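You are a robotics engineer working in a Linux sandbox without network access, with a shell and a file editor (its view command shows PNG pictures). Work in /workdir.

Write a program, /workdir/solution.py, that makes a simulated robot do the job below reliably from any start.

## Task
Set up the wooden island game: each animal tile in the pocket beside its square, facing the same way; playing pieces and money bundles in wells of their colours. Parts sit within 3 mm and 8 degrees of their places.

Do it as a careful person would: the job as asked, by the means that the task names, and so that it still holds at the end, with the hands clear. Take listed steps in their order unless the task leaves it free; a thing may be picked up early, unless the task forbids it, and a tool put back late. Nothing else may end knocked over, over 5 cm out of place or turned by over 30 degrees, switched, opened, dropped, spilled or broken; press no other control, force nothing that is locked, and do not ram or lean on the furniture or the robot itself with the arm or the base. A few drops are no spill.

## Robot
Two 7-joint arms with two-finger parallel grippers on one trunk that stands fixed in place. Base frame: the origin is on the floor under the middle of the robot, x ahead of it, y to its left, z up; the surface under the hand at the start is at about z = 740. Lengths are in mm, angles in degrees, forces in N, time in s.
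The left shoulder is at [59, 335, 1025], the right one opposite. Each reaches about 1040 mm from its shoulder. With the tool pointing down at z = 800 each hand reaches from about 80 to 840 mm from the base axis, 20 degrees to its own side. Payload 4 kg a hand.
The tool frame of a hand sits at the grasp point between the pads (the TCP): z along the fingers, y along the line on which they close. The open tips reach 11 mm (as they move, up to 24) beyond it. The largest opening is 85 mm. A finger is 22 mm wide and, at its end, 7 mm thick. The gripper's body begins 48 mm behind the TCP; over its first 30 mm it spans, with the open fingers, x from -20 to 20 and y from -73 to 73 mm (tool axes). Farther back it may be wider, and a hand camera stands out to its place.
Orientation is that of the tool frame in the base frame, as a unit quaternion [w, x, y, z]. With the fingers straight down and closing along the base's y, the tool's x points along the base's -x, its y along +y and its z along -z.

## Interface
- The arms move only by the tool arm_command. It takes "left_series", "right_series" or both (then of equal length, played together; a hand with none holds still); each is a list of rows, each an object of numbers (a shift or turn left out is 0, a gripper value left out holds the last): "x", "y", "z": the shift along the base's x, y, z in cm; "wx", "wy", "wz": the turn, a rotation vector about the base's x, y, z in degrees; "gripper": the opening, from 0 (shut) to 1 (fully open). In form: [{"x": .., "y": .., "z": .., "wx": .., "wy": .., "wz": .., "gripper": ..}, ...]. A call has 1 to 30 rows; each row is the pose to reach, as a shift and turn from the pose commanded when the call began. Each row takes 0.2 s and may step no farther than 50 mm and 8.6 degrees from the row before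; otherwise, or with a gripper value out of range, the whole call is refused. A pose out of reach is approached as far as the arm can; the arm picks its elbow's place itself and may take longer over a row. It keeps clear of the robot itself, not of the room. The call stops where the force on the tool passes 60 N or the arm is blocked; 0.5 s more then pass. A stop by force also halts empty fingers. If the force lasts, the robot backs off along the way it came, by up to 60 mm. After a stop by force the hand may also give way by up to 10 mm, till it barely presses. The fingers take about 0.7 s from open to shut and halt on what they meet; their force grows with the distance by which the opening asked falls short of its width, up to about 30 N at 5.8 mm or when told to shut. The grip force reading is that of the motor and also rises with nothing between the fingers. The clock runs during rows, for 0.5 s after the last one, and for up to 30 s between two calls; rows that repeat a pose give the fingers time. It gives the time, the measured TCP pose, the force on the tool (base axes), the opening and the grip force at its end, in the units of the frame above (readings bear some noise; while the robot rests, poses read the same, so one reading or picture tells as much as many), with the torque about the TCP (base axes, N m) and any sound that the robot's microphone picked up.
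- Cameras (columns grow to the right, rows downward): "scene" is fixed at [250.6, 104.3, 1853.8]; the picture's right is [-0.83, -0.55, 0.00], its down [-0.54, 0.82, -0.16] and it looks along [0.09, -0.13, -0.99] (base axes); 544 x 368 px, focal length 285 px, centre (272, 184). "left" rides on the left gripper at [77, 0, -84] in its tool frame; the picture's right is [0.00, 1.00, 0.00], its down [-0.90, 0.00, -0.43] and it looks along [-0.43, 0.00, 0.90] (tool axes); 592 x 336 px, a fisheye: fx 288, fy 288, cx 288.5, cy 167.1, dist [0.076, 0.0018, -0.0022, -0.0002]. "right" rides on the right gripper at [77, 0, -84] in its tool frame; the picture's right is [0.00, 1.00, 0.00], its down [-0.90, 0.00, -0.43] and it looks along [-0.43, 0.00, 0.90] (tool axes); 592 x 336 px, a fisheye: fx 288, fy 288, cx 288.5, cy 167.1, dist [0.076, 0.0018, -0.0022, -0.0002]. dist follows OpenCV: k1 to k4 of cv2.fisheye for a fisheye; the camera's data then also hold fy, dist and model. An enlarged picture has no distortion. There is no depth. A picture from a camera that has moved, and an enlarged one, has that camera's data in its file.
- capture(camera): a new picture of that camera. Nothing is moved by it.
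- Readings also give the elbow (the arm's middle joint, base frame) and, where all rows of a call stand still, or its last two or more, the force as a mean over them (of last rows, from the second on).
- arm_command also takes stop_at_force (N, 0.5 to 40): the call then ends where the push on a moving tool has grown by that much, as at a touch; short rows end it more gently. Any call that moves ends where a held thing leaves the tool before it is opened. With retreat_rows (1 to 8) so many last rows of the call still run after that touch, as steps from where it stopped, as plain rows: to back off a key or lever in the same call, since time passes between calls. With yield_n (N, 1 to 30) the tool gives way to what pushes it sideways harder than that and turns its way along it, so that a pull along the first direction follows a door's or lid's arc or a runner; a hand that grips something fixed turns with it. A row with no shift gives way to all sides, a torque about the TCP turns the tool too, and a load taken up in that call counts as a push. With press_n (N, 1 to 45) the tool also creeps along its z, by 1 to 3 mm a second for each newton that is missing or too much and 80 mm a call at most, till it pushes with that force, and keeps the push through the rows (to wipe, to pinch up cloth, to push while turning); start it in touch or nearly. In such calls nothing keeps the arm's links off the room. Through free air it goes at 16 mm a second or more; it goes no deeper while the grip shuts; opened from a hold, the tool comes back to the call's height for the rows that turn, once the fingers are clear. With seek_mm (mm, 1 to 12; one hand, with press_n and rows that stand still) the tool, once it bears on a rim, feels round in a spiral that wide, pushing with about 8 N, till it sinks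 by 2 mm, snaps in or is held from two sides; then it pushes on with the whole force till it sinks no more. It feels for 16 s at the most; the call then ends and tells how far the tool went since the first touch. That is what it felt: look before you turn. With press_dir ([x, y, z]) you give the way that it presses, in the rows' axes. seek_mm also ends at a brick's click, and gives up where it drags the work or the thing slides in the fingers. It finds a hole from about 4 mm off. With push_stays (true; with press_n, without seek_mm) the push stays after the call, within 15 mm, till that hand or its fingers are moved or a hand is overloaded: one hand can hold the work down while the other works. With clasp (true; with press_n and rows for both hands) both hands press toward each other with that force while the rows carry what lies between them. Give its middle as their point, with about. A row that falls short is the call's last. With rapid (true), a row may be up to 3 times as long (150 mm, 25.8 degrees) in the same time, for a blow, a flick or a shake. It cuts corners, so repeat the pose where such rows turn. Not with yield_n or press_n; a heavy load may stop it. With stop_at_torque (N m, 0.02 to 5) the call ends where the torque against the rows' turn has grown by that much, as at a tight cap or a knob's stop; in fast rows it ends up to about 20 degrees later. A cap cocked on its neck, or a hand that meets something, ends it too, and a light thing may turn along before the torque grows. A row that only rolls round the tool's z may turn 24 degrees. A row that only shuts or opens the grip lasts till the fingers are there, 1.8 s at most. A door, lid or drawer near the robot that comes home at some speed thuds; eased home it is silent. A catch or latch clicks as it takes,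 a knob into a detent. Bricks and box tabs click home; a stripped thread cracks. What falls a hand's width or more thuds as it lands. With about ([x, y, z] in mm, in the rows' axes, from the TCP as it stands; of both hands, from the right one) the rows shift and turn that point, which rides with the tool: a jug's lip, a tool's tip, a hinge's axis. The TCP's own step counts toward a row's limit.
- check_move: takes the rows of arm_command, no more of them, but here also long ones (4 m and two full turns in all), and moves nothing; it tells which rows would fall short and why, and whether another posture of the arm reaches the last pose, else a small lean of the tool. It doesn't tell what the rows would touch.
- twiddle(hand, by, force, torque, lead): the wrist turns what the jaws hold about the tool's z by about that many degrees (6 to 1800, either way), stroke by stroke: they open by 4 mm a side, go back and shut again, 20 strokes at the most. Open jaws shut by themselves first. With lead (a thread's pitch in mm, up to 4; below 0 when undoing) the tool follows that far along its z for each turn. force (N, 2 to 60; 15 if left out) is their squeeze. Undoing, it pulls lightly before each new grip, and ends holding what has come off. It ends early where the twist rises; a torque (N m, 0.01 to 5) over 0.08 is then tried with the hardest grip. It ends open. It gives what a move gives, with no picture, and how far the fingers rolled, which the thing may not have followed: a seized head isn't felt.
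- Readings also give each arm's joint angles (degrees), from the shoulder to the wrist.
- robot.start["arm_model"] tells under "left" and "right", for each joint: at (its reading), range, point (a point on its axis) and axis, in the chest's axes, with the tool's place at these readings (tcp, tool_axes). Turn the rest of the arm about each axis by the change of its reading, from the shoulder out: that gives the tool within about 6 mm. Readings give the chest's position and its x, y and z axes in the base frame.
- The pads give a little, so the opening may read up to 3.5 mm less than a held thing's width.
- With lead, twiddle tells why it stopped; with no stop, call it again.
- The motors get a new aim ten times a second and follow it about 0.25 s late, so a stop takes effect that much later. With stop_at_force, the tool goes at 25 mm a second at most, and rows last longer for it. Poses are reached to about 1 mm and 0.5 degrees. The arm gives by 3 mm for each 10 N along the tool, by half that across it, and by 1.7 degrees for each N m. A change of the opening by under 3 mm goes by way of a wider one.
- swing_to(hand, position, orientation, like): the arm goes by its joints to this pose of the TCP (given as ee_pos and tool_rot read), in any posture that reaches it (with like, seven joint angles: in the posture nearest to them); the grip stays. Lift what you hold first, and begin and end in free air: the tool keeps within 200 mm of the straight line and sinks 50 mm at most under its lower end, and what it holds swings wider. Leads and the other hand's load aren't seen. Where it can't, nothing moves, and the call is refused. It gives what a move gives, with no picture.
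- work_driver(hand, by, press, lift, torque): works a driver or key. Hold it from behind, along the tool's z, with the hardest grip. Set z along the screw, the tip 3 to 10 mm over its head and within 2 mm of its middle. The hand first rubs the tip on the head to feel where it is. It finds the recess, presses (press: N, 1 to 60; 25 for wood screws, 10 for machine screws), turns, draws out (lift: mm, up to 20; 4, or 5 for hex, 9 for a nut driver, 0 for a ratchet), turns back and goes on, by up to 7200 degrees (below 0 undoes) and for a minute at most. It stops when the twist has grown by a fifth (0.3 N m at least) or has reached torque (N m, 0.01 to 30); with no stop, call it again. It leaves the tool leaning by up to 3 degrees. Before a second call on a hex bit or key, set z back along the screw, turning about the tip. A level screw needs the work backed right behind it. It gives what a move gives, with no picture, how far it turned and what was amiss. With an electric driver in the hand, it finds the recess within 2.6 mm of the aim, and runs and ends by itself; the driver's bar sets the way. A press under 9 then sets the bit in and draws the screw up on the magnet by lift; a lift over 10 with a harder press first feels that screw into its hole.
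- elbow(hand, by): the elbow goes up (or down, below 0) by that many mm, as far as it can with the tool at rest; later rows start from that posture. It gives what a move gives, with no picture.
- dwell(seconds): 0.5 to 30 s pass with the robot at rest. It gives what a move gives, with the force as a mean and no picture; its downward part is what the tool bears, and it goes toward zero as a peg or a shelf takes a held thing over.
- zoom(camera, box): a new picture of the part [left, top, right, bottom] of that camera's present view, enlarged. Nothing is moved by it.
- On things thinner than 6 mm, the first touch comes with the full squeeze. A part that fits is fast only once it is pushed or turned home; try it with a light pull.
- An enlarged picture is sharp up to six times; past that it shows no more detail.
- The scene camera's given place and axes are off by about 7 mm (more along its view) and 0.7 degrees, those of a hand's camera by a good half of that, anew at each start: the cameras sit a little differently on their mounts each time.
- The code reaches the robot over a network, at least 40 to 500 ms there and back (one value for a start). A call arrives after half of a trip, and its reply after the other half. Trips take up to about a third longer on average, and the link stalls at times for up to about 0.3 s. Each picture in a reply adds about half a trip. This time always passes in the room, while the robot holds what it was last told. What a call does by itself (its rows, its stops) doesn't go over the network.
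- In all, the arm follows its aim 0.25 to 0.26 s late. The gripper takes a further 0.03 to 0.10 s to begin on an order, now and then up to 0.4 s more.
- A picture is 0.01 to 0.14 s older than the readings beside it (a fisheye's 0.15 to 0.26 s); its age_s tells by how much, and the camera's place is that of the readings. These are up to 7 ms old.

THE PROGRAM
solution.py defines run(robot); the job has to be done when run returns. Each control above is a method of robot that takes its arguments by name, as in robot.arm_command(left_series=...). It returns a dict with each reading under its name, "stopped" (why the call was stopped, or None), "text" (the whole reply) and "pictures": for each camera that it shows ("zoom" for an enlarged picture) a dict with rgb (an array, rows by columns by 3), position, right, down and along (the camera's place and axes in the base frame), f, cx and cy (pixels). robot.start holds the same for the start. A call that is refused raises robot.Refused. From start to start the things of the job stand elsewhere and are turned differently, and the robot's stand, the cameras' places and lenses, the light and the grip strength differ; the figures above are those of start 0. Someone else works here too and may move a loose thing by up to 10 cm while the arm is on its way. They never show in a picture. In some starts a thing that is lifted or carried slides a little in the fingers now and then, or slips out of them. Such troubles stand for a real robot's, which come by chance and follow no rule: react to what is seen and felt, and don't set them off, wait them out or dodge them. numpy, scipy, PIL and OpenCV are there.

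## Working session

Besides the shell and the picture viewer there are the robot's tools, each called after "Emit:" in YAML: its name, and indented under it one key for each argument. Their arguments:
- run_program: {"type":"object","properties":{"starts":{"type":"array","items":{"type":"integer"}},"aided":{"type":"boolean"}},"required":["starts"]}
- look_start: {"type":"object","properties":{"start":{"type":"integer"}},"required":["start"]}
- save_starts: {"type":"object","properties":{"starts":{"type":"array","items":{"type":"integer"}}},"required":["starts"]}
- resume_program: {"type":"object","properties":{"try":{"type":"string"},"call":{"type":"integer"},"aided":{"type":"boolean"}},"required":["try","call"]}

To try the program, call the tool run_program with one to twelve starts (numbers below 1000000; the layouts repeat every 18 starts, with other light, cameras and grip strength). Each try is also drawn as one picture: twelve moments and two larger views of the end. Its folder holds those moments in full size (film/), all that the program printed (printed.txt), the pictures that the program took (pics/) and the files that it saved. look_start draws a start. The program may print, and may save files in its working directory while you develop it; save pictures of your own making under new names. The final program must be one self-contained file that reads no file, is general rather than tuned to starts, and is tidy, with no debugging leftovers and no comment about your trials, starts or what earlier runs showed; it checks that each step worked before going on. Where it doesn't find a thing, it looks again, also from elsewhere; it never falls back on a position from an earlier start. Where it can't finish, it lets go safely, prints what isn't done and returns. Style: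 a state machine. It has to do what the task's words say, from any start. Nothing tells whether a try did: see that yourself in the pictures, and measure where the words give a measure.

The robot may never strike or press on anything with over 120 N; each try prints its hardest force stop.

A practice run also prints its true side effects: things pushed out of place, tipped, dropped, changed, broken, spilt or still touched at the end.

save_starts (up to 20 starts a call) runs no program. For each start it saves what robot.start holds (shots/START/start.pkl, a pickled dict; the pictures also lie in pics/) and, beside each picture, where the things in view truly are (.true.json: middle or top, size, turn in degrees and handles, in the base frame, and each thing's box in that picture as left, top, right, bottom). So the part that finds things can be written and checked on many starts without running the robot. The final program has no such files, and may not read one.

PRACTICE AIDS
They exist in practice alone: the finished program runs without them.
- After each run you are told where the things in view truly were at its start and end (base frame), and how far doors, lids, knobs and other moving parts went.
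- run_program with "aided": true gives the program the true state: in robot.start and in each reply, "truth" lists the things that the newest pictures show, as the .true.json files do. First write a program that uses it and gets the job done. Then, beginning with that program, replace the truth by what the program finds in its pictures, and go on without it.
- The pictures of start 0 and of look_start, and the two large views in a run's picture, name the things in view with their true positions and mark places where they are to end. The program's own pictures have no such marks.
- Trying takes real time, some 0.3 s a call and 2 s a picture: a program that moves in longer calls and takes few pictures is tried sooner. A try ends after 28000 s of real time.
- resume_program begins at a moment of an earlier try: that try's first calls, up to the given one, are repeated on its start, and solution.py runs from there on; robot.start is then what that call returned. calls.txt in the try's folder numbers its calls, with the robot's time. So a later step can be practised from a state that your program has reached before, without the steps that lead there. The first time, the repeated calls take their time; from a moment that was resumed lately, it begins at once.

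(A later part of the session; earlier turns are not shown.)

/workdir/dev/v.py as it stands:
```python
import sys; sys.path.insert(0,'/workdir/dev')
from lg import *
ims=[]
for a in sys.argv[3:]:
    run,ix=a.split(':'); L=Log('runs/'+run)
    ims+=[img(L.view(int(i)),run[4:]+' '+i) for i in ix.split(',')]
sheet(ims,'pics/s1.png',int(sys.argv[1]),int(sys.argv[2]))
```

Emit:
run_program:
  starts: [108,111,114,115,118,121,124,109]
  aided: true

```text
start 108: the program ran to its end; ended at 1338 s after 699 calls; force stops 0; side effects: none; picture: runs/013_start108/film.png
truly, at the start (base frame, mm): pink moth tile middle [483.0, 451.0, 746.0], turned -25.0 degrees; purple squid tile middle [475.0, -253.0, 755.0], turned -88.0 degrees; blue whale tile middle [315.0, 293.0, 755.0], turned -92.0 degrees; green turtle tile middle [395.0, -253.0, 755.0], turned -87.0 degrees; orange carp tile middle [382.0, 296.0, 755.0], turned -90.0 degrees; grey heron tile middle [315.0, -253.0, 755.0], turned -89.0 degrees; yellow fish tile middle [516.0, -328.0, 755.0], turned -178.0 degrees; teal starfish tile middle [326.0, 406.0, 755.0], turned 24.0 degrees; red beetle tile middle [459.0, -422.0, 746.0], turned -69.0 degrees; beige crab tile middle [475.0, 293.0, 755.0], turned -93.0 degrees; brown snail tile middle [404.0, 436.0, 746.0], turned 81.0 degrees; black hen tile middle [348.0, -428.0, 746.0], turned 23.0 degrees; red playing piece middle [703.0, -104.0, 760.0], turned 54.0 degrees; yellow playing piece middle [750.0, 255.0, 760.0], turned 97.0 degrees; green playing piece middle [725.0, -16.0, 760.0], turned -7.0 degrees; blue playing piece middle [592.0, 289.0, 769.0], turned 7.0 degrees
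truly, at the end (base frame, mm): pink moth tile middle [338.0, 198.0, 758.0], turned -90.0 degrees; purple squid tile middle [338.0, 136.0, 758.0], turned -90.0 degrees; blue whale tile middle [337.0, 74.0, 758.0], turned -90.0 degrees; green turtle tile middle [337.0, 12.0, 758.0], turned -90.0 degrees; orange carp tile middle [338.0, -49.0, 758.0], turned -90.0 degrees; grey heron tile middle [463.0, -165.0, 758.0], turned 0.0 degrees; yellow fish tile middle [588.0, -158.0, 758.0], turned 90.0 degrees; teal starfish tile middle [589.0, -96.0, 758.0], turned 90.0 degrees; red beetle tile middle [588.0, -34.0, 758.0], turned 90.0 degrees; beige crab tile middle [587.0, 29.0, 758.0], turned 90.0 degrees; brown snail tile middle [588.0, 90.0, 758.0], turned 90.0 degrees; black hen tile middle [463.0, 205.0, 758.0], turned -180.0 degrees; red playing piece middle [378.0, -121.0, 772.0], turned 53.0 degrees; yellow playing piece middle [378.0, -165.0, 772.0], turned 150.0 degrees; green playing piece middle [335.0, -121.0, 772.0], turned -37.0 degrees; blue playing piece middle [334.0, -165.0, 772.0], turned 8.0 degrees
le': 2, 'pink money bundle': 2, 'blue money bundle': 2} real 2647
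........................................................................................................................................................................................................
........................................................................................................................................................................................................
........................................................................................................................................................................................................
........................................................................................................................................................................................................
........................................................................................................................................................................................................
........................................................................................................................................................................................................
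........................................................................................................................................................................................................
........................................................................................................................................................................................................
........................................................................................................................................................................................................
........................................................................................................................................................................................................
........................................................................................................................................................................................................
........................................................................................................................................................................................................
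1338.3 END done 20 []

start 111: the program ran to its end; ended at 1434 s after 676 calls; force stops 0; side effects: none; picture: runs/013_start111/film.png
truly, at the start (base frame, mm): pink moth tile middle [426.0, 496.0, 746.0], turned -150.0 degrees; purple squid tile middle [425.0, -203.0, 755.0], turned -88.0 degrees; blue whale tile middle [265.0, 343.0, 755.0], turned -92.0 degrees; green turtle tile middle [345.0, -203.0, 755.0], turned -87.0 degrees; orange carp tile middle [345.0, 343.0, 755.0], turned -90.0 degrees; grey heron tile middle [237.0, -197.0, 755.0], turned -156.0 degrees; yellow fish tile middle [438.0, -382.0, 746.0], turned 164.0 degrees; teal starfish tile middle [241.0, 407.0, 755.0], turned -98.0 degrees; red beetle tile middle [362.0, -404.0, 746.0], turned 167.0 degrees; beige crab tile middle [425.0, 343.0, 755.0], turned -93.0 degrees; brown snail tile middle [347.0, 481.0, 752.0], turned 8.0 degrees; black hen tile middle [276.0, -372.0, 746.0], turned -102.0 degrees; red playing piece middle [643.0, -63.0, 760.0], turned 116.0 degrees; yellow playing piece middle [680.0, 50.0, 760.0], turned 126.0 degrees; green playing piece middle [622.0, -121.0, 760.0], turned 123.0 degrees; blue playing piece middle [605.0, 69.0, 760.0], turned 130.0 degrees
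truly, at the end (base frame, mm): pink moth tile middle [288.0, 248.0, 758.0], turned -90.0 degrees; purple squid tile middle [288.0, 186.0, 758.0], turned -90.0 degrees; blue whale tile middle [287.0, 124.0, 758.0], turned -90.0 degrees; green turtle tile middle [288.0, 62.0, 758.0], turned -90.0 degrees; orange carp tile middle [288.0, 0.0, 758.0], turned -90.0 degrees; grey heron tile middle [413.0, -115.0, 758.0], turned 0.0 degrees; yellow fish tile middle [537.0, -108.0, 758.0], turned 90.0 degrees; teal starfish tile middle [537.0, -45.0, 758.0], turned 90.0 degrees; red beetle tile middle [538.0, 16.0, 758.0], turned 90.0 degrees; beige crab tile middle [538.0, 78.0, 758.0], turned 90.0 degrees; brown snail tile middle [538.0, 140.0, 758.0], turned 90.0 degrees; black hen tile middle [413.0, 256.0, 758.0], turned -180.0 degrees; red playing piece middle [328.0, -71.0, 772.0], turned -169.0 degrees; yellow playing piece middle [329.0, -115.0, 772.0], turned -102.0 degrees; green playing piece middle [284.0, -71.0, 772.0], turned 95.0 degrees; blue playing piece middle [285.0, -116.0, 772.0], turned -165.0 degrees
 2.5, 'red playing piece': 3.0, 'blue money bundle': 2} real 2676
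........................................................................................................................................................................................................
........................................................................................................................................................................................................
........................................................................................................................................................................................................
........................................................................................................................................................................................................
........................................................................................................................................................................................................
........................................................................................................................................................................................................
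........................................................................................................................................................................................................
........................................................................................................................................................................................................
........................................................................................................................................................................................................
........................................................................................................................................................................................................
........................................................................................................................................................................................................
........................................................................................................................................................................................................
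1433.8 END done 20 []

start 114: the program ran to its end; ended at 1286 s after 623 calls; force stops 0; side effects: none; picture: runs/013_start114/film.png
truly, at the start (base frame, mm): pink moth tile middle [474.0, 309.0, 755.0], turned 16.0 degrees; purple squid tile middle [572.0, -301.0, 755.0], turned -141.0 degrees; blue whale tile middle [365.0, 243.0, 755.0], turned -92.0 degrees; green turtle tile middle [404.0, -293.0, 755.0], turned -8.0 degrees; orange carp tile middle [456.0, 236.0, 755.0], turned -173.0 degrees; grey heron tile middle [334.0, -295.0, 755.0], turned -67.0 degrees; yellow fish tile middle [492.0, -468.0, 746.0], turned 99.0 degrees; teal starfish tile middle [365.0, 321.0, 755.0], turned -92.0 degrees; red beetle tile middle [445.0, -381.0, 755.0], turned -92.0 degrees; beige crab tile middle [566.0, 251.0, 755.0], turned 135.0 degrees; brown snail tile middle [362.0, 418.0, 746.0], turned -170.0 degrees; black hen tile middle [341.0, -442.0, 752.0], turned -147.0 degrees; red playing piece middle [740.0, -305.0, 760.0], turned -73.0 degrees; yellow playing piece middle [540.0, 313.0, 769.0], turned -119.0 degrees; green playing piece middle [547.0, -472.0, 748.0], turned 4.0 degrees; blue playing piece middle [743.0, 174.0, 760.0], turned -40.0 degrees
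truly, at the end (base frame, mm): pink moth tile middle [388.0, 148.0, 758.0], turned -90.0 degrees; purple squid tile middle [388.0, 86.0, 758.0], turned -90.0 degrees; blue whale tile middle [388.0, 24.0, 758.0], turned -90.0 degrees; green turtle tile middle [388.0, -38.0, 758.0], turned -90.0 degrees; orange carp tile middle [388.0, -100.0, 758.0], turned -90.0 degrees; grey heron tile middle [513.0, -215.0, 758.0], turned 0.0 degrees; yellow fish tile middle [638.0, -208.0, 758.0], turned 90.0 degrees; teal starfish tile middle [638.0, -146.0, 758.0], turned 90.0 degrees; red beetle tile middle [638.0, -84.0, 758.0], turned 90.0 degrees; beige crab tile middle [637.0, -22.0, 758.0], turned 90.0 degrees; brown snail tile middle [638.0, 40.0, 758.0], turned 90.0 degrees; black hen tile middle [513.0, 155.0, 758.0], turned 180.0 degrees; red playing piece middle [428.0, -171.0, 772.0], turned -44.0 degrees; yellow playing piece middle [428.0, -215.0, 772.0], turned -119.0 degrees; green playing piece middle [384.0, -171.0, 772.0], turned -51.0 degrees; blue playing piece middle [384.0, -215.0, 772.0], turned -43.0 degrees
 3.0, 'purple money bundle': 2, 'blue money bundle': 3} real 2524
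........................................................................................................................................................................................................
........................................................................................................................................................................................................
........................................................................................................................................................................................................
........................................................................................................................................................................................................
........................................................................................................................................................................................................
........................................................................................................................................................................................................
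........................................................................................................................................................................................................
........................................................................................................................................................................................................
........................................................................................................................................................................................................
........................................................................................................................................................................................................
........................................................................................................................................................................................................
........................................................................................................................................................................................................
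1286.3 END done 20 []

start 115: the program ran to its end; ended at 2419 s after 875 calls; force stops 0; side effects: none; picture: runs/013_start115/film.png
truly, at the start (base frame, mm): pink moth tile middle [357.0, 389.0, 755.0], turned 179.0 degrees; purple squid tile middle [459.0, -293.0, 755.0], turned -153.0 degrees; blue whale tile middle [224.0, 354.0, 755.0], turned 156.0 degrees; green turtle tile middle [365.0, -255.0, 755.0], turned -20.0 degrees; orange carp tile middle [337.0, 284.0, 755.0], turned 1.0 degrees; grey heron tile middle [265.0, -253.0, 755.0], turned -89.0 degrees; yellow fish tile middle [416.0, -416.0, 746.0], turned 81.0 degrees; teal starfish tile middle [227.0, 446.0, 746.0], turned -7.0 degrees; red beetle tile middle [304.0, -455.0, 746.0], turned -176.0 degrees; beige crab tile middle [435.0, 314.0, 755.0], turned 96.0 degrees; brown snail tile middle [395.0, 508.0, 746.0], turned -164.0 degrees; black hen tile middle [276.0, -324.0, 755.0], turned -58.0 degrees; red playing piece middle [558.0, -334.0, 769.0], turned 153.0 degrees; yellow playing piece middle [644.0, 150.0, 760.0], turned -48.0 degrees; green playing piece middle [521.0, -313.0, 769.0], turned 163.0 degrees; blue playing piece middle [302.0, 459.0, 760.0], turned -103.0 degrees
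truly, at the end (base frame, mm): pink moth tile middle [288.0, 198.0, 758.0], turned -90.0 degrees; purple squid tile middle [288.0, 136.0, 758.0], turned -90.0 degrees; blue whale tile middle [288.0, 74.0, 758.0], turned -90.0 degrees; green turtle tile middle [287.0, 13.0, 758.0], turned -90.0 degrees; orange carp tile middle [288.0, -50.0, 758.0], turned -90.0 degrees; grey heron tile middle [413.0, -165.0, 758.0], turned 0.0 degrees; yellow fish tile middle [538.0, -158.0, 758.0], turned 90.0 degrees; teal starfish tile middle [538.0, -96.0, 758.0], turned 90.0 degrees; red beetle tile middle [538.0, -34.0, 758.0], turned 90.0 degrees; beige crab tile middle [538.0, 28.0, 758.0], turned 90.0 degrees; brown snail tile middle [539.0, 90.0, 758.0], turned 90.0 degrees; black hen tile middle [413.0, 205.0, 758.0], turned 180.0 degrees; red playing piece middle [327.0, -121.0, 772.0], turned 154.0 degrees; yellow playing piece middle [328.0, -164.0, 772.0], turned 26.0 degrees; green playing piece middle [285.0, -120.0, 772.0], turned 164.0 degrees; blue playing piece middle [294.0, 202.0, 785.0], turned -121.0 degrees
': 11, 'yellow playing piece': 3.0} real 3994
........................................................................................................................................................................................................
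........................................................................................................................................................................................................
........................................................................................................................................................................................................
........................................................................................................................................................................................................
........................................................................................................................................................................................................
........................................................................................................................................................................................................
........................................................................................................................................................................................................
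........................................................................................................................................................................................................
........................................................................................................................................................................................................
........................................................................................................................................................................................................
........................................................................................................................................................................................................
........................................................................................................................................................................................................
2418.7 END done 19 ['blue playing piece']

start 118: the program ran to its end; ended at 1362 s after 617 calls; force stops 0; side effects: none; picture: runs/013_start118/film.png
truly, at the start (base frame, mm): pink moth tile middle [422.0, 303.0, 755.0], turned -74.0 degrees; purple squid tile middle [425.0, -303.0, 755.0], turned -88.0 degrees; blue whale tile middle [251.0, 238.0, 755.0], turned -9.0 degrees; green turtle tile middle [345.0, -303.0, 755.0], turned -87.0 degrees; orange carp tile middle [345.0, 243.0, 755.0], turned -90.0 degrees; grey heron tile middle [265.0, -303.0, 755.0], turned -89.0 degrees; yellow fish tile middle [502.0, -321.0, 755.0], turned 63.0 degrees; teal starfish tile middle [231.0, 379.0, 752.0], turned -167.0 degrees; red beetle tile middle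 [345.0, -381.0, 755.0], turned -92.0 degrees; beige crab tile middle [425.0, 243.0, 755.0], turned -93.0 degrees; brown snail tile middle [408.0, 428.0, 746.0], turned -115.0 degrees; black hen tile middle [251.0, -491.0, 746.0], turned 131.0 degrees; red playing piece middle [653.0, -69.0, 760.0], turned -3.0 degrees; yellow playing piece middle [677.0, 284.0, 760.0], turned 104.0 degrees; green playing piece middle [581.0, -393.0, 769.0], turned 158.0 degrees; blue playing piece middle [634.0, 312.0, 760.0], turned -134.0 degrees
truly, at the end (base frame, mm): pink moth tile middle [288.0, 148.0, 758.0], turned -90.0 degrees; purple squid tile middle [289.0, 86.0, 758.0], turned -90.0 degrees; blue whale tile middle [288.0, 24.0, 758.0], turned -90.0 degrees; green turtle tile middle [288.0, -39.0, 758.0], turned -90.0 degrees; orange carp tile middle [289.0, -100.0, 758.0], turned -90.0 degrees; grey heron tile middle [413.0, -215.0, 758.0], turned 0.0 degrees; yellow fish tile middle [538.0, -208.0, 758.0], turned 90.0 degrees; teal starfish tile middle [538.0, -147.0, 758.0], turned 90.0 degrees; red beetle tile middle [538.0, -84.0, 758.0], turned 90.0 degrees; beige crab tile middle [538.0, -22.0, 758.0], turned 90.0 degrees; brown snail tile middle [538.0, 40.0, 758.0], turned 90.0 degrees; black hen tile middle [413.0, 154.0, 758.0], turned -180.0 degrees; red playing piece middle [329.0, -171.0, 772.0], turned -3.0 degrees; yellow playing piece middle [327.0, -216.0, 772.0], turned 14.0 degrees; green playing piece middle [284.0, -171.0, 772.0], turned -167.0 degrees; blue playing piece middle [284.0, -215.0, 772.0], turned -149.0 degrees
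2, 'yellow playing piece': 2.5, 'pink money bundle': 2} real 2520
........................................................................................................................................................................................................
........................................................................................................................................................................................................
........................................................................................................................................................................................................
........................................................................................................................................................................................................
........................................................................................................................................................................................................
........................................................................................................................................................................................................
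........................................................................................................................................................................................................
........................................................................................................................................................................................................
........................................................................................................................................................................................................
........................................................................................................................................................................................................
........................................................................................................................................................................................................
........................................................................................................................................................................................................
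1361.9 END done 20 []

start 121: the program ran to its end; ended at 1348 s after 666 calls; force stops 0; side effects: none; picture: runs/013_start121/film.png
truly, at the start (base frame, mm): pink moth tile middle [546.0, 467.0, 754.0], turned 21.0 degrees; purple squid tile middle [525.0, -203.0, 755.0], turned -88.0 degrees; blue whale tile middle [365.0, 343.0, 755.0], turned -92.0 degrees; green turtle tile middle [445.0, -203.0, 755.0], turned -87.0 degrees; orange carp tile middle [445.0, 343.0, 755.0], turned -90.0 degrees; grey heron tile middle [345.0, -199.0, 755.0], turned 166.0 degrees; yellow fish tile middle [539.0, -383.0, 746.0], turned 21.0 degrees; teal starfish tile middle [344.0, 537.0, 746.0], turned 172.0 degrees; red beetle tile middle [445.0, -281.0, 755.0], turned -92.0 degrees; beige crab tile middle [525.0, 343.0, 755.0], turned -93.0 degrees; brown snail tile middle [427.0, 477.0, 752.0], turned 5.0 degrees; black hen tile middle [365.0, -281.0, 755.0], turned -93.0 degrees; red playing piece middle [718.0, -67.0, 760.0], turned -87.0 degrees; yellow playing piece middle [787.0, 429.0, 760.0], turned -150.0 degrees; green playing piece middle [731.0, -155.0, 760.0], turned 36.0 degrees; blue playing piece middle [611.0, 356.0, 769.0], turned 119.0 degrees
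truly, at the end (base frame, mm): pink moth tile middle [388.0, 248.0, 758.0], turned -90.0 degrees; purple squid tile middle [388.0, 187.0, 758.0], turned -90.0 degrees; blue whale tile middle [387.0, 124.0, 758.0], turned -90.0 degrees; green turtle tile middle [388.0, 62.0, 758.0], turned -90.0 degrees; orange carp tile middle [388.0, 0.0, 758.0], turned -90.0 degrees; grey heron tile middle [513.0, -114.0, 758.0], turned 0.0 degrees; yellow fish tile middle [638.0, -108.0, 758.0], turned 90.0 degrees; teal starfish tile middle [638.0, -45.0, 758.0], turned 90.0 degrees; red beetle tile middle [638.0, 17.0, 758.0], turned 90.0 degrees; beige crab tile middle [638.0, 78.0, 758.0], turned 90.0 degrees; brown snail tile middle [638.0, 140.0, 758.0], turned 90.0 degrees; black hen tile middle [513.0, 256.0, 758.0], turned 180.0 degrees; red playing piece middle [428.0, -72.0, 772.0], turned 44.0 degrees; yellow playing piece middle [428.0, -115.0, 772.0], turned 8.0 degrees; green playing piece middle [384.0, -71.0, 772.0], turned 38.0 degrees; blue playing piece middle [384.0, -115.0, 772.0], turned 114.0 degrees
 3.0, 'red playing piece': 3.0, 'pink money bundle': 2} real 2570
........................................................................................................................................................................................................
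........................................................................................................................................................................................................
........................................................................................................................................................................................................
........................................................................................................................................................................................................
........................................................................................................................................................................................................
........................................................................................................................................................................................................
........................................................................................................................................................................................................
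........................................................................................................................................................................................................
........................................................................................................................................................................................................
........................................................................................................................................................................................................
........................................................................................................................................................................................................
........................................................................................................................................................................................................
1348.2 END done 20 []

start 124: the program ran to its end; ended at 2816 s after 1099 calls; force stops 0; side effects: none; picture: runs/013_start124/film.png
truly, at the start (base frame, mm): pink moth tile middle [451.0, 583.0, 746.0], turned 173.0 degrees; purple squid tile middle [425.0, -153.0, 755.0], turned -88.0 degrees; blue whale tile middle [213.0, 376.0, 752.0], turned -174.0 degrees; green turtle tile middle [345.0, -153.0, 755.0], turned -87.0 degrees; orange carp tile middle [345.0, 393.0, 755.0], turned -90.0 degrees; grey heron tile middle [265.0, -153.0, 755.0], turned -89.0 degrees; yellow fish tile middle [529.0, -223.0, 755.0], turned -118.0 degrees; teal starfish tile middle [250.0, 463.0, 755.0], turned -88.0 degrees; red beetle tile middle [345.0, -231.0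, 755.0], turned -92.0 degrees; beige crab tile middle [425.0, 393.0, 755.0], turned -93.0 degrees; brown snail tile middle [325.0, 568.0, 746.0], turned -113.0 degrees; black hen tile middle [266.0, -291.0, 746.0], turned 86.0 degrees; red playing piece middle [665.0, -36.0, 760.0], turned 39.0 degrees; yellow playing piece middle [622.0, 31.0, 760.0], turned -9.0 degrees; green playing piece middle [373.0, -325.0, 760.0], turned 145.0 degrees; blue playing piece middle [622.0, 304.0, 760.0], turned -100.0 degrees
truly, at the end (base frame, mm): pink moth tile middle [288.0, 298.0, 758.0], turned -90.0 degrees; purple squid tile middle [288.0, 236.0, 758.0], turned -90.0 degrees; blue whale tile middle [288.0, 174.0, 758.0], turned -90.0 degrees; green turtle tile middle [288.0, 112.0, 758.0], turned -90.0 degrees; orange carp tile middle [288.0, 50.0, 758.0], turned -90.0 degrees; grey heron tile middle [413.0, -65.0, 758.0], turned 0.0 degrees; yellow fish tile middle [539.0, -58.0, 758.0], turned 90.0 degrees; teal starfish tile middle [538.0, 4.0, 758.0], turned 90.0 degrees; red beetle tile middle [538.0, 66.0, 758.0], turned 90.0 degrees; beige crab tile middle [538.0, 128.0, 758.0], turned 90.0 degrees; brown snail tile middle [539.0, 190.0, 758.0], turned 90.0 degrees; black hen tile middle [413.0, 305.0, 758.0], turned 180.0 degrees; red playing piece middle [328.0, -20.0, 772.0], turned -165.0 degrees; yellow playing piece middle [419.0, -64.0, 773.0], turned 62.0 degrees; green playing piece middle [284.0, -21.0, 772.0], turned 137.0 degrees; blue playing piece middle [283.0, -65.0, 772.0], turned -127.0 degrees
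ey bundle': 2} real 5216
........................................................................................................................................................................................................
........................................................................................................................................................................................................
........................................................................................................................................................................................................
........................................................................................................................................................................................................
........................................................................................................................................................................................................
........................................................................................................................................................................................................
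........................................................................................................................................................................................................
........................................................................................................................................................................................................
........................................................................................................................................................................................................
........................................................................................................................................................................................................
........................................................................................................................................................................................................
........................................................................................................................................................................................................
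2815.6 END done 18 ['grey heron tile', 'yellow playing piece']

start 109: the program ran to its end; ended at 1531 s after 736 calls; force stops 0; side effects: none; picture: runs/013_start109/film.png
truly, at the start (base frame, mm): pink moth tile middle [530.0, 474.0, 753.0], turned -142.0 degrees; purple squid tile middle [525.0, -203.0, 755.0], turned -88.0 degrees; blue whale tile middle [365.0, 343.0, 755.0], turned -92.0 degrees; green turtle tile middle [445.0, -203.0, 755.0], turned -87.0 degrees; orange carp tile middle [447.0, 357.0, 755.0], turned 82.0 degrees; grey heron tile middle [365.0, -203.0, 755.0], turned -89.0 degrees; yellow fish tile middle [484.0, -391.0, 746.0], turned 169.0 degrees; teal starfish tile middle [365.0, 421.0, 755.0], turned -92.0 degrees; red beetle tile middle [445.0, -281.0, 755.0], turned -92.0 degrees; beige crab tile middle [525.0, 343.0, 755.0], turned -93.0 degrees; brown snail tile middle [445.0, 421.0, 755.0], turned -89.0 degrees; black hen tile middle [326.0, -340.0, 751.0], turned 53.0 degrees; red playing piece middle [776.0, 91.0, 760.0], turned -46.0 degrees; yellow playing piece middle [740.0, 290.0, 760.0], turned 32.0 degrees; green playing piece middle [419.0, -352.0, 760.0], turned -44.0 degrees; blue playing piece middle [769.0, 139.0, 760.0], turned -76.0 degrees
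truly, at the end (base frame, mm): pink moth tile middle [389.0, 248.0, 758.0], turned -90.0 degrees; purple squid tile middle [389.0, 186.0, 758.0], turned -90.0 degrees; blue whale tile middle [388.0, 124.0, 758.0], turned -90.0 degrees; green turtle tile middle [388.0, 62.0, 758.0], turned -90.0 degrees; orange carp tile middle [388.0, 1.0, 758.0], turned -90.0 degrees; grey heron tile middle [513.0, -116.0, 758.0], turned 0.0 degrees; yellow fish tile middle [638.0, -108.0, 758.0], turned 90.0 degrees; teal starfish tile middle [638.0, -46.0, 758.0], turned 90.0 degrees; red beetle tile middle [638.0, 16.0, 758.0], turned 90.0 degrees; beige crab tile middle [638.0, 78.0, 758.0], turned 90.0 degrees; brown snail tile middle [638.0, 140.0, 758.0], turned 90.0 degrees; black hen tile middle [513.0, 255.0, 758.0], turned -180.0 degrees; red playing piece middle [428.0, -71.0, 772.0], turned -102.0 degrees; yellow playing piece middle [428.0, -116.0, 772.0], turned 45.0 degrees; green playing piece middle [384.0, -71.0, 772.0], turned 161.0 degrees; blue playing piece middle [384.0, -115.0, 772.0], turned -76.0 degrees
: 3.5, 'green money bundle': 2, 'blue money bundle': 2} real 2902
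........................................................................................................................................................................................................
........................................................................................................................................................................................................
........................................................................................................................................................................................................
........................................................................................................................................................................................................
........................................................................................................................................................................................................
........................................................................................................................................................................................................
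........................................................................................................................................................................................................
........................................................................................................................................................................................................
........................................................................................................................................................................................................
........................................................................................................................................................................................................
........................................................................................................................................................................................................
........................................................................................................................................................................................................
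1531.2 END done 20 []
```

```bash
cd /workdir; for k in 108 109 111 114 115 118 121 124; do echo "== $k"; cut -c1-120 runs/013_start$k/printed.txt | awk '/REVIEW/{r=1} !r && /DROP|STOP|TEXT|SEARCH|plan NONE|CHECK|FIND_|SET_ASIDE|REFUSED|CRASH|STOCK |NOT SEATED/{print} /MISS/{m++} END{print "misses",m}' | grep -v "TAKE_STOCK\|left the tool" | sed 's/playing piece//;s/money bundle/MB/;s/ real.*//' | head -22; done
```

```text
== 108
 115.2    STOCK missing [] bad []
 216.2 DROP blue whale tile [332.2 117.9 782.3]
 291.6 DROP orange carp tile [338.2 -49.8 785.0]
 329.7    NOT SEATED orange carp tile err [-3.5 9.8 -4.0]
 374.7 DROP teal starfish tile [588.0 -94.9 778.0]
 423.6 DROP green turtle tile [379.1 -177.6 785.0]
 476.6 DROP purple squid tile [420.8 -97.9 785.0]
 834.2 DROP green  [421.2 -98.0 826.9]
 955.8 DROP yellow  [492.0 -35.4 823.4]
1049.6 DROP green MB [549.4 -195.2 786.7]
1121.8 DROP blue MB [463.0 101.1 786.6]
1188.0 DROP pink MB [554.1 328.3 789.5]
misses 5
== 109
 120.5    STOCK missing [] bad []
 172.3 DROP grey heron tile [427.3 -167.7 782.9]
 273.6 DROP black hen tile [453.1 66.3 783.7]
 528.3 DROP pink moth tile [450.5 344.1 777.6]
 601.5 DROP purple squid tile [388.8 185.8 785.0]
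 753.8 DROP green  [394.4 -152.4 791.4]
 877.2 DROP red  [736.9 71.9 799.0]
 956.1 DROP yellow  [531.9 19.9 799.0]
1304.3 DROP blue MB [582.1 255.5 786.5]
1377.5 DROP green MB [609.9 -35.8 786.8]
misses 1
== 111
 124.0    STOCK missing [] bad []
 327.5 FIND_AGAIN beige crab tile try 2 #145
 566.8 DROP purple squid tile [356.1 -8.4 785.6]
 731.7 DROP green  [326.7 -76.6 799.6]
 803.0 DROP red  [564.9 -64.9 799.5]
 946.2 DROP blue  [355.4 -74.3 827.4]
 979.4 FIND_AGAIN blue  try 2 #461
1070.5 DROP yellow  [484.7 -42.0 811.5]
1282.8 DROP blue MB [599.5 209.7 787.0]
misses 1
== 114
 120.5    STOCK missing [] bad []
 206.3 FIND_AGAIN green turtle tile try 1 #83
 535.2 DROP beige crab tile [638.2 -21.4 778.3]
 562.9    NOT SEATED beige crab tile err [-1.1 0.3 -1.7]
 577.3    NOT SEATED beige crab tile err [-0.6 0.4 -1.7]
 780.0 DROP green  [418.1 207.5 788.5]
1007.7 DROP purple MB [565.3 -57.9 789.8]
misses 
== 115
 145.2    STOCK missing [] bad []
 207.0 DROP grey heron tile [351.1 -201.3 785.2]
 538.6 DROP pink moth tile [317.8 278.1 777.2]
 759.9 DROP yellow fish tile [536.5 -159.2 778.0]
 785.5    NOT SEATED yellow fish tile err [2.5 -0.5 -4.0]
 885.3 DROP blue  [292.8 147.4 799.1]
 923.0 FIND_AGAIN blue  try 1 #374
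 956.3 SEARCH blue  try 1 #386
1278.4 DROP yellow  [486.3 -7.9 864.0]
1366.6    REFUSED swing_to it found no way there; nothing moved
1433.0 SEARCH blue  try 3 #541
1510.5    plan NONE 0.5s
1510.5 FIND_AGAIN blue  try 4 #563
1558.2 SEARCH blue  try 4 #576
1886.7 SEARCH blue  try 6 #699
2033.2 SEARCH blue  try 8 #746
2196.6 SEARCH blue  try 10 #792
misses 1
== 118
 130.9    STOCK missing [] bad []
 296.4 DROP green turtle tile [287.4 -38.1 778.4]
 717.9 DROP blue  [376.8 -74.0 794.5]
 870.9 DROP green  [415.1 -269.8 827.3]
 952.5 DROP yellow  [402.8 -108.2 827.3]
1217.5 DROP pink MB [320.7 394.8 790.0]
misses 1
== 121
 122.7    STOCK missing [] bad []
 309.7 DROP blue whale tile [388.2 124.7 777.7]
 330.3    NOT SEATED blue whale tile err [2.2 0.6 -3.3]
 657.6 DROP blue  [611.3 358.0 798.7]
 734.2 DROP red  [510.8 -69.6 798.7]
 937.6 DROP yellow  [763.3 392.0 826.6]
1206.2 DROP pink MB [647.2 198.4 789.2]
misses 
== 124
 120.5    STOCK missing [] bad []
 303.2 DROP black hen tile [339.3 6.5 781.4]
 535.7 DROP pink moth tile [451.9 583.5 784.5]
 727.7    NOT SEATED yellow fish tile err [2.6 12.4 -4.6]
 771.8 DROP green  [285.0 -20.6 791.4]
 798.1 FIND_AGAIN green  try 1 #359
 827.6 SEARCH green  try 1 #371
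1017.3 DROP blue  [454.0 119.8 839.5]
1094.5 DROP yellow  [369.6 -51.0 839.5]
1130.2 FIND_AGAIN yellow  try 1 #481
1167.0 SEARCH yellow  try 1 #493
1374.6 DROP red  [496.8 -28.8 839.5]
1398.5    plan NONE 0.3s
1398.5 FIND_AGAIN red  try 4 #564
1407.0    plan NONE 0.3s
1407.0 FIND_AGAIN red  try 5 #567
1413.4    plan NONE 0.3s
1413.4 FIND_AGAIN red  try 6 #570
1420.1 SEARCH yellow  try 3 #573
1561.7 DROP blue MB [416.7 243.9 827.0]
1603.5    plan NONE 0.8s
1603.5 FIND_AGAIN red  try 7 #653
```

```bash
cd /workdir && seg(){ awk -v a=$2 -v b=$3 '$1+0>=a && $1+0<=b' runs/013_start$1/printed.txt | cut -c1-130; }; echo 115; seg 115 885 960 | grep  " view \|blue pl" | cut -c1-100; seg 115 1500 1520 | grep "blue pl\| view"; echo 124; seg 124 771 830 | grep " view \|green pl"| cut -c1-100; seg 124 830 1017 | grep "green pl"|head -5;  seg 124 1094 1170 | grep " view \|yellow pl"| cut -c1-100; seg 124 1374 1400 | grep " view \|red pl"| cut -c1-100; grep "red playing piece try" runs/013_start124/printed.txt | tail -22 | cut -c1-60
```

```text
115
 885.3 DROP blue playing piece [292.8 147.4 799.1]
 893.9 RECOVER blue playing piece try 1 #360 real 1731
 901.0    view 60 left f 430 j [12.3 24.4 -43.0 114.4 8.8 41.5 55.4]
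 908.1    view 61 left f 431 j [-3.0 11.3 -28.4 127.6 -9.6 42.6 95.9]
 915.9    view 62 left f 430 j [-62.7 18.3 -63.6 128.7 7.2 48.2 108.4]
 923.0    view 63 left f 430 j [-78.8 25.7 -57.8 119.4 15.9 56.5 125.9]
 923.0 FIND_AGAIN blue playing piece try 1 #374 real 1777
 935.4    view 64 left f 424 j [37.8 25.1 -15.6 110.5 -6.4 39.8 66.9]
 944.7    view 65 left f 422 j [42.9 17.5 -16.3 108.6 3.5 42.8 9.7]
 956.3    view 66 left f 422 j [60.7 29.7 -9.2 114.0 27.5 35.4 -91.1]
 956.3 SEARCH blue playing piece try 1 #386 real 1824
1510.5    view 103 right f 417 j [47.3 2.9 0.7 127.4 -3.7 24.9 6.4]
1510.5    found blue playing piece (292.9 212.3 772.0 yaw 0.0 tilt 0.0) 0.67 0.98 err [-1.1 10.3 -13.0]
1510.5 APPROACH blue playing piece try 3 #563 real 2776
1510.5 FIND_AGAIN blue playing piece try 4 #563 real 2776
124
 771.8 DROP green playing piece [285.0 -20.6 791.4]
 778.1 RECOVER green playing piece try 1 #348 real 1667
 784.0    view 60 right f 430 j [43.2 14.2 -15.2 122.5 21.8 39.2 -74.5]
 790.6    view 61 right f 431 j [23.3 5.7 -5.7 133.1 12.6 31.5 -39.5]
 798.1    view 62 right f 431 j [-30.3 8.1 -34.4 132.1 11.1 29.8 -12.7]
 798.1 FIND_AGAIN green playing piece try 1 #359 real 1700
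 807.6    view 63 right f 424 j [50.0 20.4 -16.7 118.4 26.3 40.2 -85.7]
 817.1    view 64 right f 425 j [30.5 12.9 -24.7 115.6 3.0 41.1 13.7]
 827.6    view 65 right f 422 j [56.3 25.6 -11.0 123.1 31.8 30.8 -93.3]
 827.6 SEARCH green playing piece try 1 #371 real 1741
1094.5 DROP yellow playing piece [369.6 -51.0 839.5]
1100.5 RECOVER yellow playing piece try 1 #470 real 2279
1106.8    view 88 left f 433 j [46.5 33.7 -17.2 90.7 25.1 59.7 -104.5]
1123.2    view 89 left f 432 j [32.7 40.5 -16.9 77.8 25.6 62.4 -87.5]
1130.2    view 90 left f 431 j [26.1 48.5 -15.7 61.5 24.6 68.1 -75.1]
1130.2 FIND_AGAIN yellow playing piece try 1 #481 real 2348
1138.5    view 91 left f 426 j [57.6 33.2 -9.6 94.7 21.2 55.4 -108.4]
1153.0    view 92 left f 423 j [43.3 23.3 -14.3 99.7 3.6 46.2 11.9]
1167.0    view 93 left f 424 j [52.2 35.1 -17.9 105.1 33.4 41.2 -92.3]
1167.0 SEARCH yellow playing piece try 1 #493 real 2413
1374.6 DROP red playing piece [496.8 -28.8 839.5]
1382.6 RECOVER red playing piece try 1 #556 real 2758
1388.6    view 111 right f 433 j [27.0 22.9 -25.4 111.1 22.5 38.6 -36.5]
1398.5    view 112 right f 431 j [16.6 35.7 -26.3 89.6 22.8 47.5 -21.3]
1398.5    found red playing piece (527.1 21.6 759.5 yaw -24.6 tilt 90.1) 0.61 1.00 err [-0.9 0.6 -11
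1398.5 APPROACH red playing piece try 2 #564 real 2789
1398.5 FIND_AGAIN red playing piece try 4 #564 real 2789
2002.6 APPROACH red playing piece try 8 #818 real 3641
2002.6 FIND_AGAIN red playing piece try 8 #818 real 3641
2011.2 APPROACH red playing piece try 9 #822 real 3652
2020.8 GRIP red playing piece try 9 #825 real 3664
2030.9 CARRY red playing piece try 9 #828 real 3673
2035.5 ALIGN red playing piece try 9 #830 real 3682
2036.7 SET_DOWN red playing piece try 9 #832 real 3687
2041.2 RELEASE red playing piece try 8.5 #834 real 3695
2318.2 APPROACH red playing piece try 9.5 #930 real 4216
2329.2 GRIP red playing piece try 9.5 #934 real 4250
2347.6 CARRY red playing piece try 9.5 #937 real 4274
2353.0 ALIGN red playing piece try 9.5 #939 real 4287
2354.2 SET_DOWN red playing piece try 9.5 #941 real 4292
2358.3 RELEASE red playing piece try 9.0 #943 real 4301
2361.2 APPROACH red playing piece try 10.0 #945 real 4306
2372.3 GRIP red playing piece try 10.0 #950 real 4330
2384.4 CARRY red playing piece try 10.0 #954 real 4346
2388.1 ALIGN red playing piece try 10.0 #956 real 4354
2389.4 INSERT red playing piece try 10.0 #958 real 4361
2395.4 RELEASE red playing piece try 10.0 #960 real 4372
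2398.3 INSPECT red playing piece try 10.0 #962 real 4378
2401.1 REVIEW red playing piece try 10.0 #965 real 4384
```

```bash
cd /workdir && python3 dev/v.py 4 420 013_start115:60,64,65,66 013_start124:60,63,65,91,92,93,112,113; grep "green playing piece" runs/013_start124/printed.txt | awk '$1>830' | head -3 | cut -c1-140
```

```text
1106.8    found green playing piece (286.9 -20.7 775.4 yaw -0.0 tilt 0.0) 0.66 1.00 err [2.9 0.3 3.4]
1341.6 APPROACH green playing piece try 3 #540 real 2702
1352.6    SEATED green playing piece err [0.3 -0.5 -0.6]
```

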